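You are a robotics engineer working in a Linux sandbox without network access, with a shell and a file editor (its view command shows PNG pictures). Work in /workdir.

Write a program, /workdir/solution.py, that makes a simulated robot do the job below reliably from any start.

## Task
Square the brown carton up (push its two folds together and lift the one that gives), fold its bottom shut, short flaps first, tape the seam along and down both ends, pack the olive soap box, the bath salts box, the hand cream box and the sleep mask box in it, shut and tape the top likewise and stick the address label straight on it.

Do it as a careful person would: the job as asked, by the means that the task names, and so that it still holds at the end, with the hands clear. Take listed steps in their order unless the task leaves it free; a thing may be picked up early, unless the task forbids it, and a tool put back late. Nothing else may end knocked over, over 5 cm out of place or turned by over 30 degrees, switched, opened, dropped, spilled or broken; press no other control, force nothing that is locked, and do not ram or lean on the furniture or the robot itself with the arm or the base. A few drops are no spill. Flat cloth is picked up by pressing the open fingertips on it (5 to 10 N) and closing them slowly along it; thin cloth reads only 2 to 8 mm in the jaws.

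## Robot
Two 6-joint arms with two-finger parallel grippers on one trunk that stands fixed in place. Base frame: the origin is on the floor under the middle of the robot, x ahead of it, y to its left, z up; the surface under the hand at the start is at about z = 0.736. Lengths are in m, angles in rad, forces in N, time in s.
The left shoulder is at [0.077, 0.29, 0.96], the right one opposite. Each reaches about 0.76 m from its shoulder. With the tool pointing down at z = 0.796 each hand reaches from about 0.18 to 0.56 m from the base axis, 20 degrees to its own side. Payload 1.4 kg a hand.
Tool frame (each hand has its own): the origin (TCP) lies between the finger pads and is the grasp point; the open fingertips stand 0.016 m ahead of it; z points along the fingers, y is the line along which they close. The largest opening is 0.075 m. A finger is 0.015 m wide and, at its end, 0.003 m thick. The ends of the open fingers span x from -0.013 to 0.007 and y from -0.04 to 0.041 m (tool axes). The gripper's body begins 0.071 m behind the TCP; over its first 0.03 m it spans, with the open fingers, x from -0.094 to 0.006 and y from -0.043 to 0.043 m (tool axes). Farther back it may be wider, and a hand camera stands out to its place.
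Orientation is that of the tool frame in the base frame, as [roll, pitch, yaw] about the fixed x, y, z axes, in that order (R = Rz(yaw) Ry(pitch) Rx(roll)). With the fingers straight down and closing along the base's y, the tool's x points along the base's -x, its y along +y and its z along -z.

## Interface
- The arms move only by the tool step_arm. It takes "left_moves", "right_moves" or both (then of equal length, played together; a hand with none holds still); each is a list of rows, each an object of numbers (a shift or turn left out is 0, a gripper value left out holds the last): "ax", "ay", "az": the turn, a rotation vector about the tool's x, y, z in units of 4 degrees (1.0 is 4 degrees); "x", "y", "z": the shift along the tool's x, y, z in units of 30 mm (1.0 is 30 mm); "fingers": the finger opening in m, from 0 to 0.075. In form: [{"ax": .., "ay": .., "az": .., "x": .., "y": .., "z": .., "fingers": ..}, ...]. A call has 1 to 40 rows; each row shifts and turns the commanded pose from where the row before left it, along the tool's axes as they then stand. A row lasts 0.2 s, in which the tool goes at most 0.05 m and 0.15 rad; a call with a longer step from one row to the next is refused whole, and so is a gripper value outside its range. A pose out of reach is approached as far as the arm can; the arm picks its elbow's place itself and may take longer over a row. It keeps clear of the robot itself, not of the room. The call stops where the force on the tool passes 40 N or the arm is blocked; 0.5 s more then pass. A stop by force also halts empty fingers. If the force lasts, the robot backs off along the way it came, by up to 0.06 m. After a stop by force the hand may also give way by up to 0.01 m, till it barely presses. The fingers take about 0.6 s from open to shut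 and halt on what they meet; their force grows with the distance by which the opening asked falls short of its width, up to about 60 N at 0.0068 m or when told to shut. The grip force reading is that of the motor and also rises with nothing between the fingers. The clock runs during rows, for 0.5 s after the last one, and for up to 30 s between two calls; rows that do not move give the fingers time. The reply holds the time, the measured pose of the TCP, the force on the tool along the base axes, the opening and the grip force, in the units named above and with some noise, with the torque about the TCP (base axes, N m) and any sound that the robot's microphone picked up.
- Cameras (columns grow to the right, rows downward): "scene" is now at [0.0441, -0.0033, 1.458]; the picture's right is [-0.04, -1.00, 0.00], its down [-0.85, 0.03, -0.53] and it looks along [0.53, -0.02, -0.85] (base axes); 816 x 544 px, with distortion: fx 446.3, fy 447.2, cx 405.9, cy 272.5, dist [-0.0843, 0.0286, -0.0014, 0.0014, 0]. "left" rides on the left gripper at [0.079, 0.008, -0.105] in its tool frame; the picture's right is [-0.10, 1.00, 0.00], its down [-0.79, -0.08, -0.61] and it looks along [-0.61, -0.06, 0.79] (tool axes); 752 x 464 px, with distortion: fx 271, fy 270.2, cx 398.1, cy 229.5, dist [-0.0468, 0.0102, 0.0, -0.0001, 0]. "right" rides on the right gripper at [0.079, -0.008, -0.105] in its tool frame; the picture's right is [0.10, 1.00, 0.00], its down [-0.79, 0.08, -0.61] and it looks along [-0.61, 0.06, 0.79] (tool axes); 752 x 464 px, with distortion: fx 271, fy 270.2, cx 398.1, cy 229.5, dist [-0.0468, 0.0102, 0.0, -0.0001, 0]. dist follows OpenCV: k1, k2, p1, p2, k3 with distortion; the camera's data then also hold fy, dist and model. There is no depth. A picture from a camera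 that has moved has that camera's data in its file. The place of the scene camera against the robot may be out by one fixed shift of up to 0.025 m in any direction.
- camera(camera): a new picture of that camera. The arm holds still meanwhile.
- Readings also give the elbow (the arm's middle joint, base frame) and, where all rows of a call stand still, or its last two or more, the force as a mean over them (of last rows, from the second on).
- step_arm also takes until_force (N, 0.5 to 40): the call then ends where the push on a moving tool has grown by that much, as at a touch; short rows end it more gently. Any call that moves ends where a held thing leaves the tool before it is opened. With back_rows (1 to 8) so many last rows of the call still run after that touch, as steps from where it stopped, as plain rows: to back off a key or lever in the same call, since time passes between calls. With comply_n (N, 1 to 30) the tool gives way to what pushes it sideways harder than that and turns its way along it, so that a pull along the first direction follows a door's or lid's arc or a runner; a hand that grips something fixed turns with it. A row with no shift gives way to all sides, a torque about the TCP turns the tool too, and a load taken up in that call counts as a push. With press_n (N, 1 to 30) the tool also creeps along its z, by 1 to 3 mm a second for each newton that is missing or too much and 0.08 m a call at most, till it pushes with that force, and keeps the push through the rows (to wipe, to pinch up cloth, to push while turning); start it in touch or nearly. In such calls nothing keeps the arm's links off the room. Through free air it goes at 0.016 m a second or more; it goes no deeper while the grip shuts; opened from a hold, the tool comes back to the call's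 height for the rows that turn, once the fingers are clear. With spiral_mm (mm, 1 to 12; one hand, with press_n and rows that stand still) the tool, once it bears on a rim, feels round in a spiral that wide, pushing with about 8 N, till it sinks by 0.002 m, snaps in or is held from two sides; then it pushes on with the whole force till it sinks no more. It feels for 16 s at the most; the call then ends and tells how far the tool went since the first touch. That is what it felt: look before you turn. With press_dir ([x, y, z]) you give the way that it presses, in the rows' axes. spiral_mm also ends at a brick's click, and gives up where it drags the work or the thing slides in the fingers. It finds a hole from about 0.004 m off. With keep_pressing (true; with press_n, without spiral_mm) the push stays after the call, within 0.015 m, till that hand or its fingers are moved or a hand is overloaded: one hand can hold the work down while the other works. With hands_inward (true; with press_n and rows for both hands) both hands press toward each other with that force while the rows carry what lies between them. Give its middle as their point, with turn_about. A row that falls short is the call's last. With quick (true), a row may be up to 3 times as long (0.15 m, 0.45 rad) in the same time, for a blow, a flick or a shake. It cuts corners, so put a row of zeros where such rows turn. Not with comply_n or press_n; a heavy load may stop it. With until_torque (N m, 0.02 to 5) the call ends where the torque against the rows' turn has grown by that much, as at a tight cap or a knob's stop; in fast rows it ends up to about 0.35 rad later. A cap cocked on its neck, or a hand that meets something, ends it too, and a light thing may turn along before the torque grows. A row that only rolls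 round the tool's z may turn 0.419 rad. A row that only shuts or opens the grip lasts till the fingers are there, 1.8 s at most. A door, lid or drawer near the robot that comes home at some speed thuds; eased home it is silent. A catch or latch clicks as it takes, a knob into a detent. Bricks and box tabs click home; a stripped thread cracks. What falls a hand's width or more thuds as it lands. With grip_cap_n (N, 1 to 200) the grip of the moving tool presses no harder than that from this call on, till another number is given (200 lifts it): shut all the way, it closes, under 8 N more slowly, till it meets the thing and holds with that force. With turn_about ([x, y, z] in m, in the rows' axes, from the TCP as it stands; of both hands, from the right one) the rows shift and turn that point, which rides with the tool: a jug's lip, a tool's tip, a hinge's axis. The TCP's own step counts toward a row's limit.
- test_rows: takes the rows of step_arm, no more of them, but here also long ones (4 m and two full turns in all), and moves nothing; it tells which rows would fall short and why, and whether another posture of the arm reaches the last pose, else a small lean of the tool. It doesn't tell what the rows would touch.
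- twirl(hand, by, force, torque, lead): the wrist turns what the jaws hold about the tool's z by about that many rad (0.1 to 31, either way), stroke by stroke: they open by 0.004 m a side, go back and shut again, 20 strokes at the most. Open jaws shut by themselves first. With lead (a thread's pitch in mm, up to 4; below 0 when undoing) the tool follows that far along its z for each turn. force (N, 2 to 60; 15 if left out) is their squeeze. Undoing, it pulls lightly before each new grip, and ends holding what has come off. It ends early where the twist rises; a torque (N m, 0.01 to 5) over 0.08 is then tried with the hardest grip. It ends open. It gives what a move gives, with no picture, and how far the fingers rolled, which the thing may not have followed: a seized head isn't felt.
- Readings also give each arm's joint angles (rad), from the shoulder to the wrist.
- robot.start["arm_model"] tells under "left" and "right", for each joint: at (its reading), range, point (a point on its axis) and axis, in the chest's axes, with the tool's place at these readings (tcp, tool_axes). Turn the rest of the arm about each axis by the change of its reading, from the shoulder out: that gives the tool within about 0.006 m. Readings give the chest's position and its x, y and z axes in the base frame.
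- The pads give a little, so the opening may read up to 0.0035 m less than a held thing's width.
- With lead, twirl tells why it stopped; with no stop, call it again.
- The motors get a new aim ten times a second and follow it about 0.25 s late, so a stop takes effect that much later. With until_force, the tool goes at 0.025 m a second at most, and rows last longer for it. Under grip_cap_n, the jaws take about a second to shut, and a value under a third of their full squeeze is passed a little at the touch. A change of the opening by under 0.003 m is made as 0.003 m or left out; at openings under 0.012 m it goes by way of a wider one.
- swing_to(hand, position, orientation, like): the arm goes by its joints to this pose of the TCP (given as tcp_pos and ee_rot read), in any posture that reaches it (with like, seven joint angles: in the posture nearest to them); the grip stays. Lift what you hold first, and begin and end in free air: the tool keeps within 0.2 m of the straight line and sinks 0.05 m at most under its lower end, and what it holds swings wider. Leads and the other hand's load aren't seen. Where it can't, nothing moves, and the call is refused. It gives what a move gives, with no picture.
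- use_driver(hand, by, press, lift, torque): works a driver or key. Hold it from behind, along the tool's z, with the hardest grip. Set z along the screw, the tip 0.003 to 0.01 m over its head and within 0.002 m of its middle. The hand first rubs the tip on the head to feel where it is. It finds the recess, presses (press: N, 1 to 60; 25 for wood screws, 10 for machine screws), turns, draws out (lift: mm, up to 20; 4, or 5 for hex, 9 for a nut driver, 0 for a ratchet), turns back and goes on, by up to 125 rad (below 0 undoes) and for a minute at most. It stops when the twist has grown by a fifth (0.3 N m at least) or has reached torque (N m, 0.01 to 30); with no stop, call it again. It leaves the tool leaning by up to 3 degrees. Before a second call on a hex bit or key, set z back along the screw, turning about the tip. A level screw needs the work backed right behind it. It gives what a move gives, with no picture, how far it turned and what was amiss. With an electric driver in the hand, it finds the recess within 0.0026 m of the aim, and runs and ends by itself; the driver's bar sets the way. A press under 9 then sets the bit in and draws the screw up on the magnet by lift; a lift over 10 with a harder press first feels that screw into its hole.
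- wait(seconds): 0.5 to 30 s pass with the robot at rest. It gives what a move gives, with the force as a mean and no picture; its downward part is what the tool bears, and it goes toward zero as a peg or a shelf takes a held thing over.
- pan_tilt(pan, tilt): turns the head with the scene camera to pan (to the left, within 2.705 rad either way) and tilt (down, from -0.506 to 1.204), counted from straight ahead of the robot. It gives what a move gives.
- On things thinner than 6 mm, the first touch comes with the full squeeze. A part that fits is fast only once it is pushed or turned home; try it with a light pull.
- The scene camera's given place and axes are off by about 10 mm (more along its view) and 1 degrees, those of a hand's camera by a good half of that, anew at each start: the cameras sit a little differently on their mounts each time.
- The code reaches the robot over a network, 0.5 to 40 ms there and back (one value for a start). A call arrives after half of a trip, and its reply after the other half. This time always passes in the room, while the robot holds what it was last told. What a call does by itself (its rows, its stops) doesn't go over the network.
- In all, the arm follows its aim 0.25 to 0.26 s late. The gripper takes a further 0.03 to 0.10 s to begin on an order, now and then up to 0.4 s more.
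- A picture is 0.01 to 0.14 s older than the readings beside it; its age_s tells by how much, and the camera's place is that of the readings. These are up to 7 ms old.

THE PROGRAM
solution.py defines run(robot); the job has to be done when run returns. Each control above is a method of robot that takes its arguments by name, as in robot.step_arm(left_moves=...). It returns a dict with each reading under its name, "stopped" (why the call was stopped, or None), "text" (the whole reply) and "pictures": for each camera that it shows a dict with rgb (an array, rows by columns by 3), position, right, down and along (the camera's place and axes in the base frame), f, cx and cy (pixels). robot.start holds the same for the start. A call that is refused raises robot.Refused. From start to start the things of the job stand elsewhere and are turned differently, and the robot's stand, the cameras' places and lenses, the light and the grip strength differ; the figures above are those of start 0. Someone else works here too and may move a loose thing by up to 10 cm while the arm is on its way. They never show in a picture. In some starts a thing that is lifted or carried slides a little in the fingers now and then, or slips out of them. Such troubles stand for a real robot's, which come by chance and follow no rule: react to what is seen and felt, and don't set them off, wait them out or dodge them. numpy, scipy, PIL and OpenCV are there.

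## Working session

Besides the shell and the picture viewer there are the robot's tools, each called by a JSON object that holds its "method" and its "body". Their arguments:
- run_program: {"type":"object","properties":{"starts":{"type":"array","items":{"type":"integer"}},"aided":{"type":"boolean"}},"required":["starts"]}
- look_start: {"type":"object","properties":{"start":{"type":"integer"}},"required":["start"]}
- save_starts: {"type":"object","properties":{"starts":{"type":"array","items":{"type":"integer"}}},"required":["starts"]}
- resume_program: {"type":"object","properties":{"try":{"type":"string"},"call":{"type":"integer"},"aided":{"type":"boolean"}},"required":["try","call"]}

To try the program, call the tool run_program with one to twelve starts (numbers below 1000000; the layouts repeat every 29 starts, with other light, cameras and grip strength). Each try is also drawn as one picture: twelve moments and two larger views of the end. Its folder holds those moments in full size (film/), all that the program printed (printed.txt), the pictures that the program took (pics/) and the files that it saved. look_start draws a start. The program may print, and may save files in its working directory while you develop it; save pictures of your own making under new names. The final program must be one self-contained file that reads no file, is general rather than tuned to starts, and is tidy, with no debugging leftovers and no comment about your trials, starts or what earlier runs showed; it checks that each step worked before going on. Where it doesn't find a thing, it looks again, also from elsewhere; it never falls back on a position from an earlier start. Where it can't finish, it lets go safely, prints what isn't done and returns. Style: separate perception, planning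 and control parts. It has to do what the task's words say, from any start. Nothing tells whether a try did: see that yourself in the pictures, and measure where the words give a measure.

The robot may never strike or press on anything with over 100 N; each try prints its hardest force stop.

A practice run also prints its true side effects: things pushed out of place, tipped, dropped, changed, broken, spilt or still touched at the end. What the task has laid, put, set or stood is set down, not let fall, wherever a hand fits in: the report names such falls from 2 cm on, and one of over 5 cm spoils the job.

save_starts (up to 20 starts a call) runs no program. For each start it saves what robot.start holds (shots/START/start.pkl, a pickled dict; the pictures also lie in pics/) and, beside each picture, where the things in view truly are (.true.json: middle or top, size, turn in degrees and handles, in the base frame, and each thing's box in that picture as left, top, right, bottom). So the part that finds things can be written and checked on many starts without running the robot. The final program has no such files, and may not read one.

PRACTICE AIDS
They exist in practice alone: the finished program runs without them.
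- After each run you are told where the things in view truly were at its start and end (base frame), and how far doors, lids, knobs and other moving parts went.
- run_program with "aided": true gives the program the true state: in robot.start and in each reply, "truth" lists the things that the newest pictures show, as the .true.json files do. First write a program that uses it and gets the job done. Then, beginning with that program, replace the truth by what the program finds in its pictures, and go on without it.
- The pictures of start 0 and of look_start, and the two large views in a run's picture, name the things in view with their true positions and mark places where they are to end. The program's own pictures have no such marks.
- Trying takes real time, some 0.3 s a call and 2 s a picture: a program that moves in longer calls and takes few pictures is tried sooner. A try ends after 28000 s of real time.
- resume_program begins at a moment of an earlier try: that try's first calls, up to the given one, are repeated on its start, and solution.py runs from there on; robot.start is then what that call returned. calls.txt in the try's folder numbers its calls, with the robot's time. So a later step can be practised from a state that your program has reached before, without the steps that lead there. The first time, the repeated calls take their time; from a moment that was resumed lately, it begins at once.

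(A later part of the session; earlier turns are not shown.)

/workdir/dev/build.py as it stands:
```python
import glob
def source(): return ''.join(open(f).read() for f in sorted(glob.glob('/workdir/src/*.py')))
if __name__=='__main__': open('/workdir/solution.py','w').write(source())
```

```bash
cd /workdir && wc -l src/* && ps aux | grep python | head
```

```text
   328 src/00_base.py
   146 src/05_things.py
   252 src/10_control.py
   164 src/20_pictures.py
   147 src/30_calib.py
   193 src/35_outlines.py
   187 src/40_carton.py
    91 src/45_senses.py
   128 src/50_plan.py
   206 src/55_rehearse.py
   831 src/60_moves.py
   117 src/70_perform.py
   379 src/80_job.py
  3169 total
agent    16283  0.0  0.0   4320  2700 ?        S    12:21   0:00 grep python
```

```bash
cd /workdir && for s in 1013 1014 1021; do echo == $s; cat runs/120_start$s/log.txt | cut -c1-220 | tail -30; done
```

```text
== 1013
  #361 heard: rip
  #363 heard: rip
  #367 heard: rip
  #368 heard: rip
  #370 heard: snap
tape shares [1.0, 1.0, 1.0]
== step 3 at call 387 t 672 cpu 111 MB 264 252 190
> #387 shift_shut (0.41 -0.16 -93) 
> #409 lay_down (0.44 -0.16 -97) 
> #429 set_upright (0.40 -0.20 -100) 
== step 4 at call 449 t 821 cpu 168 MB 264 252 190
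> #449 pack (-0.04 0.04 0) 
  #461 stopped in row 3 (right hand): the held thing left the tool; the commanded pose is now the measured one
Trouble with packing the olive soap box: an arm was stopped: stopped in row 3 (right hand): the held thing left the tool; the commanded pose is now the measured one.
> #489 pack (-0.04 0.04 0) 
  #501 stopped in row 3 (right hand): the held thing left the tool; the commanded pose is now the measured one
Trouble with packing the olive soap box: an arm was stopped: stopped in row 3 (right hand): the held thing left the tool; the commanded pose is now the measured one.
> #529 pack (-0.04 0.04 0) 
  #540 stopped in row 3 (right hand): the held thing left the tool; the commanded pose is now the measured one
Trouble with packing the olive soap box: an arm was stopped: stopped in row 3 (right hand): the held thing left the tool; the commanded pose is now the measured one.
> #568 pack (-0.04 0.04 0) 
  #578 stopped in row 3 (right hand): the held thing left the tool; the commanded pose is now the measured one
Trouble with packing the olive soap box: an arm was stopped: stopped in row 3 (right hand): the held thing left the tool; the commanded pose is now the measured one.
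> #606 pack (-0.04 0.04 0) 
  #614 stopped in row 3 (right hand): the held thing left the tool; the commanded pose is now the measured one
Trouble with packing the olive soap box: an arm was stopped: stopped in row 3 (right hand): the held thing left the tool; the commanded pose is now the measured one.
> #642 pack (-0.04 0.04 0) 
  #654 stopped in row 3 (right hand): the held thing left the tool; the commanded pose is now the measured one
Trouble with packing the olive soap box: an arm was stopped: stopped in row 3 (right hand): the held thing left the tool; the commanded pose is now the measured one.
== step end at call 661 t 1090 cpu 219 MB 264 252 190
== 1014
== step 1 at call 54 t 107 cpu 24 MB 266 242 181
> #54 move_gun (0.41 -0.59 22) 
> #71 move_box (0.38 0.22 40) 
> #94 open_up (0.48 -0.27 -80) 
> #127 move_box (0.38 0.31 75) 
> #149 stand_up (0.40 -0.12 -81) 
== step 2 at call 184 t 381 cpu 98 MB 266 250 188
> #184 tuck (0.40 -0.12 -90) 
> #206 fold (0.43 -0.17 -55) 
#225 carton d[5 -2 0] r[0 -1 -1] th88 up[43 81 0 72] lo[0 0 0 0] ERR d[2 4 -1] r[0 0 -1] th0 up[1 -3 2 -16] lo[-1 0 0 0] ag0.81
> #241 tape (0.43 -0.18 -56) 
  #251 heard: thud | stopped in row 18 (right hand): the held thing left the tool; the commanded pose is now the measured one
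Trouble with shutting and taping the bottom: an arm was stopped: stopped in row 18 (right hand): the held thing left the tool; the commanded pose is now the measured one.
#273 find gun d[263 -1 0] r[0 0 91] FAILED
Trouble with shutting and taping the bottom: the tape gun is not to be seen.
#289 find gun d[263 -1 0] r[0 0 91] FAILED
Trouble with shutting and taping the bottom: the tape gun is not to be seen.
#305 find gun d[263 -1 0] r[0 0 91] FAILED
Trouble with shutting and taping the bottom: the tape gun is not to be seen.
#321 find gun d[263 -1 0] r[0 0 91] FAILED
Trouble with shutting and taping the bottom: the tape gun is not to be seen.
#337 find gun d[263 -1 0] r[0 0 91] FAILED
Trouble with shutting and taping the bottom: the tape gun is not to be seen.
== step end at call 340 t 707 cpu 139 MB 266 250 188
== 1021
tape shares [1.0, 1.0, 0.67]
> #704 tape (0.41 -0.17 -58) 
  #732 heard: rip
  #733 heard: snap, rip
  #734 heard: rip
  #738 heard: rip
  #739 heard: rip
  #744 heard: rip
  #745 heard: rip, rip
  #746 heard: rip
  #748 heard: rip
  #752 heard: rip
  #753 heard: rip
  #754 heard: rip, snap, rip
  #755 heard: snap
tape shares [1.0, 1.0, 1.0]
== step 9 at call 771 t 1362 cpu 178 MB 264 248 187
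> #771 take_label  
Trouble with sticking the label on: the left hand has missed its grip.
> #794 take_label  
Trouble with sticking the label on: the left hand has missed its grip.
> #817 take_label  
Trouble with sticking the label on: the left hand has missed its grip.
> #840 take_label  
Trouble with sticking the label on: the left hand has missed its grip.
> #863 take_label  
Trouble with sticking the label on: the left hand has missed its grip.
> #887 take_label  
Trouble with sticking the label on: the left hand has missed its grip.
== step end at call 903 t 1508 cpu 190 MB 264 248 187
```

```bash
cd /workdir && cp solution.py tmp/stub_120.py && python3 dev/build.py && cp solution.py keep/solution_120.py && rm -rf keep/src_120 && cp -r src keep/src_120 && wc solution.py && sed -n 600,831p src/60_moves.py
```

```text
  3169  19529 162986 solution.py
    """Take the open carton by the flap of a wall, and draw it to where a manoeuvre can follow."""
    hand = "left" if wall in (LEFT, NEAR) else "right"
    own = vec(do.choose(-0.42, -0.1, 0.3) * (LONG, SHORT)[wall % 2], 0.0, FLAP - 0.018), tool(0, do.choose(-35, 15, 75), 180 * (wall >= FAR))

    def grip(carton):
        return compose(carton.flap(wall), own)

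    do.among(carton.panels())
    do.travel(0.04, **{hand: backed(grip(carton), 0.06)})
    carton = do.see("carton", carton)
    do.among(carton.panels())
    do.move(0.015, **{hand: grip(carton)})
    do.take(hand, BOARD)
    return draw(do, carton, hand, grip, following, -115, -80, -30)


def shifts(carton, following):
    """The manoeuvres that move the carton, as it now is, to where another can follow."""
    if not carton.stands():
        ways = [shift_flat] if carton.angle < rad(17) else []
    elif carton.shut(UPPER):
        ways = [shift_shut]
    else:
        ways = [partial(shift_open, wall=wall) for wall in range(4) if carton.flaps[UPPER, wall] < rad(62 if wall in SIDES else 30)]
    return [partial(way, carton=carton, following=following) for way in ways]


# ---- Packing

GENTLE = 14


def box_grip(do, half, *leans):
    """A hand's pose on one of the goods, which it holds across its width."""
    return holding((do.choose(-1, 0, 1) * (half[0] - 0.016), 0.0, max(half[2] - 0.024, 0.006 - half[2])), tool(0, do.choose(*leans)))


def pick_box(do, hand, name, box, grip, around):
    """Take one of the goods. The fingers may come at it askew and nudge its neighbours, and draw it out sideways."""
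    (pose, half), opening = box, min(2 * box[1][1] + 0.024, OPEN)
    askew = compose((do.choose(-0.5, 0.0, 0.5) * (opening / 2 - half[1]) * Y, rot_x(rad(do.choose(-12, 0, 12)))), grip)
    aside = vec(do.choose(-0.05, 0.0, 0.05), do.choose(-0.05, 0.0, 0.05), 0.0)

    def at(shift, height):
        return compose(pose, shifted(askew, shift + height * UP))

    do.among([box] + around)
    do.travel(opening, **{hand: at(aside * X, 0.06)})
    pose = do.see("box", pose, name, half, hand)
    do.among([(pose, half)] + around)
    do.mind(2 * box_gaps(stacked(around), place(at(0, 0), TIP + np.outer((-1, 1), opening / 2 * Y))).min() - 0.006)
    do.move(0.02, settle=[hand], **{hand: at(0.8 * aside * X, 0.04)})
    do.move(0.012, **{hand: at(0, 0)})
    do.take(hand, 2 * half[1], load_of(grip, filling(half, 0.012), 1.0), GENTLE)
    do.among(around)
    do.move(0.02, **{hand: [at(0.8 * aside, 0.018), at(aside, 0.05)]})


def put_box(do, hand, box, grip, entry, around, look=None):
    """Bring a box down from a height to its place, or to that which a look then gives. It may come down on an edge, and rock flat."""
    tilt, shift = rad(do.choose(-26, 0, 26)), vec(do.choose(-0.04, 0.0, 0.04), do.choose(-0.04, 0.0, 0.04), entry)
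    sway = rad([do.choose(-25, 0, 25), do.choose(-25, 0, 25), 0.0])

    def way_to(goal):
        point, R = compose(goal, compose(((0.003 + abs(tilt) * box[1][1]) * UP, rot_x(tilt)), grip))
        return [(point + shift * (t * t, t * t, t), turn(t * t * sway) @ R) for t in (1.0, 0.75, 0.5, 0.3, 0.15, 0.0)]

    do.among(around)
    do.travel(**{hand: way_to(box[0])[0]})
    way = way_to(look() if look else box[0])
    try:
        do.move(0.015, settle=[hand], within=0.018, **{hand: way[:3]})
        do.move(0.01, within=0.05, **{hand: way[3:]})
        do.seat(hand)
        do.move(0.01, **{hand: pushing(way[-1], -1.5 * UP)})
        do.release(hand, 0.009)
    finally:
        do.withdraw(hand, way[-2::-1])
        do.among(around)


def put_in(do, hand, half, grip, carton, packed, loose=()):
    """Set a box down in the next quarter of the carton; it and those packed before are given in the carton's frame.

    The far row goes close to its wall, and gives way up to that when the fingers bring the near row."""
    end = -np.sign(packed[-1][0][0][0]) if len(packed) % 2 else SIDE[hand]
    x = half[0] + do.choose(0.003, 0.008, 0.015)
    y = SHORT / 2 - half[1] - do.choose(0.007, 0.009, 0.012) if len(packed) < 2 else do.choose(-0.04, -0.025, -0.005)
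    box = (vec(end * x, y, half[2] - SHORT_HINGE + BOARD / 2), rot_z(np.pi * (end > 0))), half
    do.mind(1.0, *(box_gaps(stacked([other]), corners((box[0], half + 0.002 * Y))).min() for other in packed))

    def look():
        """From here on the hand keeps within the walls, which the fingers may brush, and within the flaps."""
        seen = do.see("carton", carton)
        do.among([(compose(pose, (-(0.03 + BOARD * (index < 4)) * Y, np.eye(3))), size + 0.03 * Y) for index, (pose, size) in enumerate(seen.panels()[:8])]
                 + within_frame(seen.pose, [(shifted(pose, 0.008 * Y * (pose[0][1] > 0)), size) for pose, size in packed]))
        return compose(seen.pose, box[0])

    put_box(do, hand, within_frame(carton.pose, [box])[0], grip, 0.19, carton.panels() + list(loose), look)
    return box


def try_packing(do, carton, halves, hand, packed=()):
    """A rehearsal of packing boxes of these half sizes. The right hand needs room beside the carton, where it is handed them."""
    do.mind(-0.1 * (carton.pose[0][1] + 0.16) if hand == "right" else 1.0)
    for half in halves:
        do.take(hand, 2 * half[1])
        packed = [*packed, put_in(do, hand, half, box_grip(do, half, -30, -10, 20), carton, packed)]


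def pack(do, carton, hand, name, box, packed, loose):
    grip = box_grip(do, box[1], -30, -10, 20)
    pick_box(do, hand, name, box, grip, carton.panels() + loose)
    return put_in(do, hand, box[1], grip, carton, packed, loose)


def move_box(do, hand, name, box, goal, around):
    grip = box_grip(do, box[1], -40, 0, 45)
    pick_box(do, hand, name, box, grip, around)
    put_box(do, hand, (goal, box[1]), grip, 0.06, around)
    return goal


def draw_box(do, hand, name, box):
    """Slide one of the goods out of a tight spot, to where it can be taken."""
    shift = vec(do.choose(-0.2, -0.06, 0.1), do.choose(-0.12, 0.0, 0.12), 0.0)
    way = [shifted(box[0], t * shift) for t in (0.3, 0.65, 1.0)]
    for pose in way:
        do.fit_in(pose, filling(box[1] - 0.008, 0.008), CORNERS[::2] * box[1])
    point = do.choose(-0.6, 0.0, 0.6), do.choose(-0.4, 0.0, 0.4)
    slide(do, box, way, {hand: point}, partial(do.see, "box", box[0], name, box[1], hand, True), 5)
    do.ahead(lambda do: pick_box(do, hand, name, (way[-1], box[1]), box_grip(do, box[1], -40, 0, 45), TRUNK))
    return way[-1]


# ---- Labelling

LABEL_SPOT = vec(0.0, -0.037, TOP), np.eye(3)
DROOP, EYE = 13, vec(0.045, 0.0, 1.46)        # how far the held label sags, and about where the scene camera is
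LABEL_LOAD = Load(np.array([(0.0, 0.0, 0.075, 0.05)]))


def pinch(label, hold, x, z, pitch):
    """The left hand's pose at the label's free end; `hold` is its turn and its offset across the label."""
    return compose(label, holding((x, hold[1], z), tool(hold[0], pitch, 90)))


def take_label(do, carton, label):
    """Peel the label off its feeder by its free end; gives the hold on it."""
    hold, pitch = (do.choose(-25, 0, 25), do.choose(-0.015, 0.0, 0.015)), do.choose(52, 65, 75)
    do.mind(0.25 * (box_gaps(stacked([carton.bounds()]), place(label, [(-0.13, -0.03, 0.0)])).min() - 0.05))
    do.among(carton.panels() + within_frame(label, [FEEDER]))
    do.travel(0.036, left=pinch(label, hold, -0.075, 0.002, pitch))
    at = partial(pinch, do.see("label", label), hold, pitch=pitch)
    do.move(0.012, settle=["left"], left=[at(-0.07, -0.003), at(-0.039, -0.003)])
    do.take("left", 0.0, most=30)
    do.move(0.008, left=[at(-0.044, 0.017), at(-0.059, 0.057)])
    do.move(0.015, left=at(-0.099, 0.137))
    do.bear("left", LABEL_LOAD)
    hold = 0.78 * hold[0], hold[1]    # as it comes off, the label swings toward the line of the fingers
    do.ahead(lay_label, carton, hold)
    return hold


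def show_label(do, carton, hold):
    """Show the label to the scene camera, in front of the carton; gives the hold that is seen."""
    top = place(carton.pose, (do.choose(-0.05, 0.0, 0.05), 0.0, TOP))
    R = rot_z(heading(top - EYE)) @ rot_y(-np.arccos(unit(EYE - top)[2]))
    label = top + do.choose(0.15, 0.25, 0.4) * (EYE - top), R @ rot_z(rad(do.choose(-110, -70, -30))) @ rot_y(rad(do.choose(0, 10, 35)))
    grip = pinch(label, hold, -0.039, 0.0, 90 + DROOP)
    do.among(carton.panels())
    do.bear("left", LABEL_LOAD)
    do.travel(left=grip)
    tip, R = compose(invert(do.see("held_label", label)), (place(grip, TIP), grip[1]))
    return deg(heading(R[:, 2])), tip[1]


def dabbing(do):
    """The right hand's rotation for dabbing, in the label's axes."""
    return tool(do.choose(-22, 0, 22), -do.choose(5, 25, 45), 180)


def dabs(label, R, *places):
    """The right hand's poses as it dabs the label down at some places along it."""
    return [touching(label, (x, 0.0, z), label[1] @ R, -force * UP) for x in places for z, force in ((0.014, 0), (0, 0), (0, 7), (0.014, 0))]


def lay_label(do, carton, hold):
    """Lay the label on the near half of the top and dab its far end down."""
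    pitch, R = do.choose(52, 60, 66), dabbing(do)

    def goal():
        return compose(carton.pose, LABEL_SPOT)

    def at(*points):
        return [pinch(goal(), hold, x, z, pitch) for x, z in points]

    do.among(carton.panels())
    do.bear("left", LABEL_LOAD)
    do.travel(0.045, right=above(dabs(goal(), R, 0.12)[0], 0.035))
    do.travel(left=at((-0.013, 0.11))[0])
    carton = do.see("carton", carton)
    do.bear("left", Load())
    do.move(0.01, left=at((-0.013, 0.062), (-0.029, 0.04), (-0.038, 0.012)))
    do.move(0.015, right=dabs(goal(), R, 0.04, 0.015)[:-1])
    do.release("left", 0.014)
    do.move(0.01, left=at((-0.075, 0.018), (-0.13, 0.06)))
    do.move(0.015, right=above(dabs(goal(), R, 0.015)[0], 0.03))


def smooth_label(do, carton, label):
    way = dabs(label, dabbing(do), 0.045, 0.022, 0.0, -0.022, -0.045)
    do.among(carton.panels())
    do.travel(0.045, right=above(way[0], 0.02))
    do.see("carton", carton)
    do.move(0.015, right=way + [above(way[-1], 0.02)])


# ---- Getting clear after a trouble

def back_off(do, hand, pose, work):
    """Lift a hand from where it is."""
    back = backed(pose, do.choose(0.0, 0.04, 0.06))
    do.among(work)
    do.move(0.015, **{hand: [back, above(back, do.choose(0.0, 0.05, 0.06))]})


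def put_back(do, hand, pose, work):
    """Bring a hand's load back to where it was taken."""
    do.among(work)
    do.travel(**{hand: shifted(pose, vec(do.choose(-0.04, 0.0, 0.04), do.choose(-0.04, 0.0, 0.04), do.choose(0.02, 0.06, 0.07)))})
    do.move(0.012, **{hand: above(pose, 0.002)})
```

```bash
cd /workdir && cat tmp/h5.py && cat dev/tr.sh && bash dev/tr.sh 120_start1013 452 462 | cut -c1-260
```

```text
import sys;sys.path.insert(0,'/workdir/dev')
from aid import *
run,a,b,name=sys.argv[1],int(sys.argv[2]),int(sys.argv[3]),sys.argv[4];h=sys.argv[5]
for t in trace(run):
    if a<=t['n']<=b:
        g=next((v for k,v in t['T'].items() if name in k),None);p=t['pose'][h]
        print(sq('%d %s %s hand%s lag%s w%.0f'%(t['n'],t['where'],g and '%s y%s t%s in%s'%(np.int32(np.array(g['centre'])*1000),g['yaw'],g['tilt'],np.int32(local(p,g['centre'])*1000)),np.int32(p[0]*1000),np.int32((p[0]-t['aim'][h][0])*1000),t['w'][h]*1000)))
#!/bin/bash
# tr.sh run from to
awk -F'[# ]' -v a=$2 -v b=$3 '$2>=a&&$2<=b' $(ls -d /workdir/runs/$1* | head -1)/trace.txt | sed 's/ z\[-\?[01]\..*th/ th/; s/\[0 0 0 0 0 0 0 0\]//; s/ lag//g' | cut -c1-170
#452 pick_box:647 r[0 -2 2] P[0 0 0] w75.0 C[401 -197 786] y-100 th90 [90 0 90 90 0 0 1 0]
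#453 pick_box:647 r[1 3 -1] P[0 0 0] w75.0 C[401 -197 786] y-100 th90 [90 0 90 90 0 0 1 0]
#455 box d[7 -1 0] r[0 0 0] ERR d[6 -1 -1] r[0 0 0]
#456 pick_box:651 r[0 4 0] P[0 0 0] w75.0 C[402 -197 786] y-100 th90 [90 90 90 90 0 0 1 0]
#457 pick_box:651 r[0 -2 -1] P[0 0 0] w75.0 C[402 -197 786] y-100 th90 [90 90 90 90 0 0 1 0]
#458 pick_box:651 r[0 1 0] P[0 0 0] w75.0 C[402 -197 786] y-100 th90 [90 90 90 90 0 0 1 0]
#459 pick_box:652 r[-1 -2 5] P[0 0 -1] w75.0 C[402 -197 786] y-100 th90 [90 90 90 90 0 0 1 0]
#460 pick_box:653 r[0 0 3] P[0 0 -1] w56.0 C[402 -197 786] y-100 th90 [90 90 90 90 0 0 1 0]
#461 pick_box:655 r[2 0 4] P[0 0 -1] w41.8 C[401 -197 786] y-100 th90 [90 0 90 90 0 0 1 0]
```

```bash
cd /workdir && python3 tmp/h5.py 120_start1013 456 464 soap right; python3 tmp/h5.py 120_start1013 497 503 soap right;  python3 tmp/h5.py 120_start1013 651 655 soap right; ls runs/120_start1013 | grep -v -E '^(view|sense|job)_' | head; grep -E "^(460|461)\b" runs/120_start1013/calls.txt | cut -c1-600
```

```text
456 pick_box:651 [293 9 750] y-36.0 t0 in[-19 -2 43] hand[298 12 797] lag[0 3 0] w75
457 pick_box:651 [293 9 750] y-36.0 t0 in[-21 -8 40] hand[298 6 796] lag[0 -2 0] w75
458 pick_box:651 [293 9 750] y-36.0 t0 in[-20 -5 41] hand[299 9 796] lag[0 0 0] w75
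459 pick_box:652 [293 9 750] y-36.0 t0 in[-1 0 12] hand[291 11 762] lag[0 -1 5] w75
460 pick_box:653 [295 11 750] y-36.0 t0 in[0 -1 10] hand[292 13 760] lag[0 0 3] w56
461 pick_box:655 [296 6 750] y-37.0 t0 in[-25 -7 54] hand[302 6 810] lag[1 0 3] w42
464 perform:158 [296 6 750] y-37.0 t0 in[-25 -7 55] hand[301 7 810] lag[0 0 0] w0
497 pick_box:651 [296 6 750] y-37.0 t0 in[-17 -9 40] hand[298 4 794] lag[-1 -3 -2] w74
498 pick_box:651 [296 6 750] y-37.0 t0 in[-16 -2 43] hand[301 10 796] lag[1 2 0] w74
499 pick_box:652 [296 6 750] y-37.0 t0 in[1 1 13] hand[293 13 762] lag[0 0 5] w74
500 pick_box:653 [299 9 750] y-36.0 t0 in[2 -1 12] hand[294 13 760] lag[0 1 3] w56
501 pick_box:655 [299 3 750] y-37.0 t0 in[-20 -5 59] hand[302 9 812] lag[1 1 5] w50
651 pick_box:651 [298 -9 750] y-42.0 t0 in[-10 -8 44] hand[295 -5 796] lag[0 0 0] w75
652 pick_box:652 [298 -9 750] y-42.0 t0 in[2 0 13] hand[294 -2 761] lag[0 2 4] w75
653 pick_box:653 [300 -7 750] y-43.0 t0 in[3 -1 11] hand[295 -1 759] lag[0 3 2] w56
654 pick_box:655 [296 -12 750] y-43.0 t0 in[-16 -6 58] hand[296 -5 810] lag[2 2 3] w44
calls.txt
film
film.png
log.txt
pics
printed.txt
solution.py
trace.pkl
trace.txt
460 844.9 s step_arm
461 846.2 s step_arm
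```

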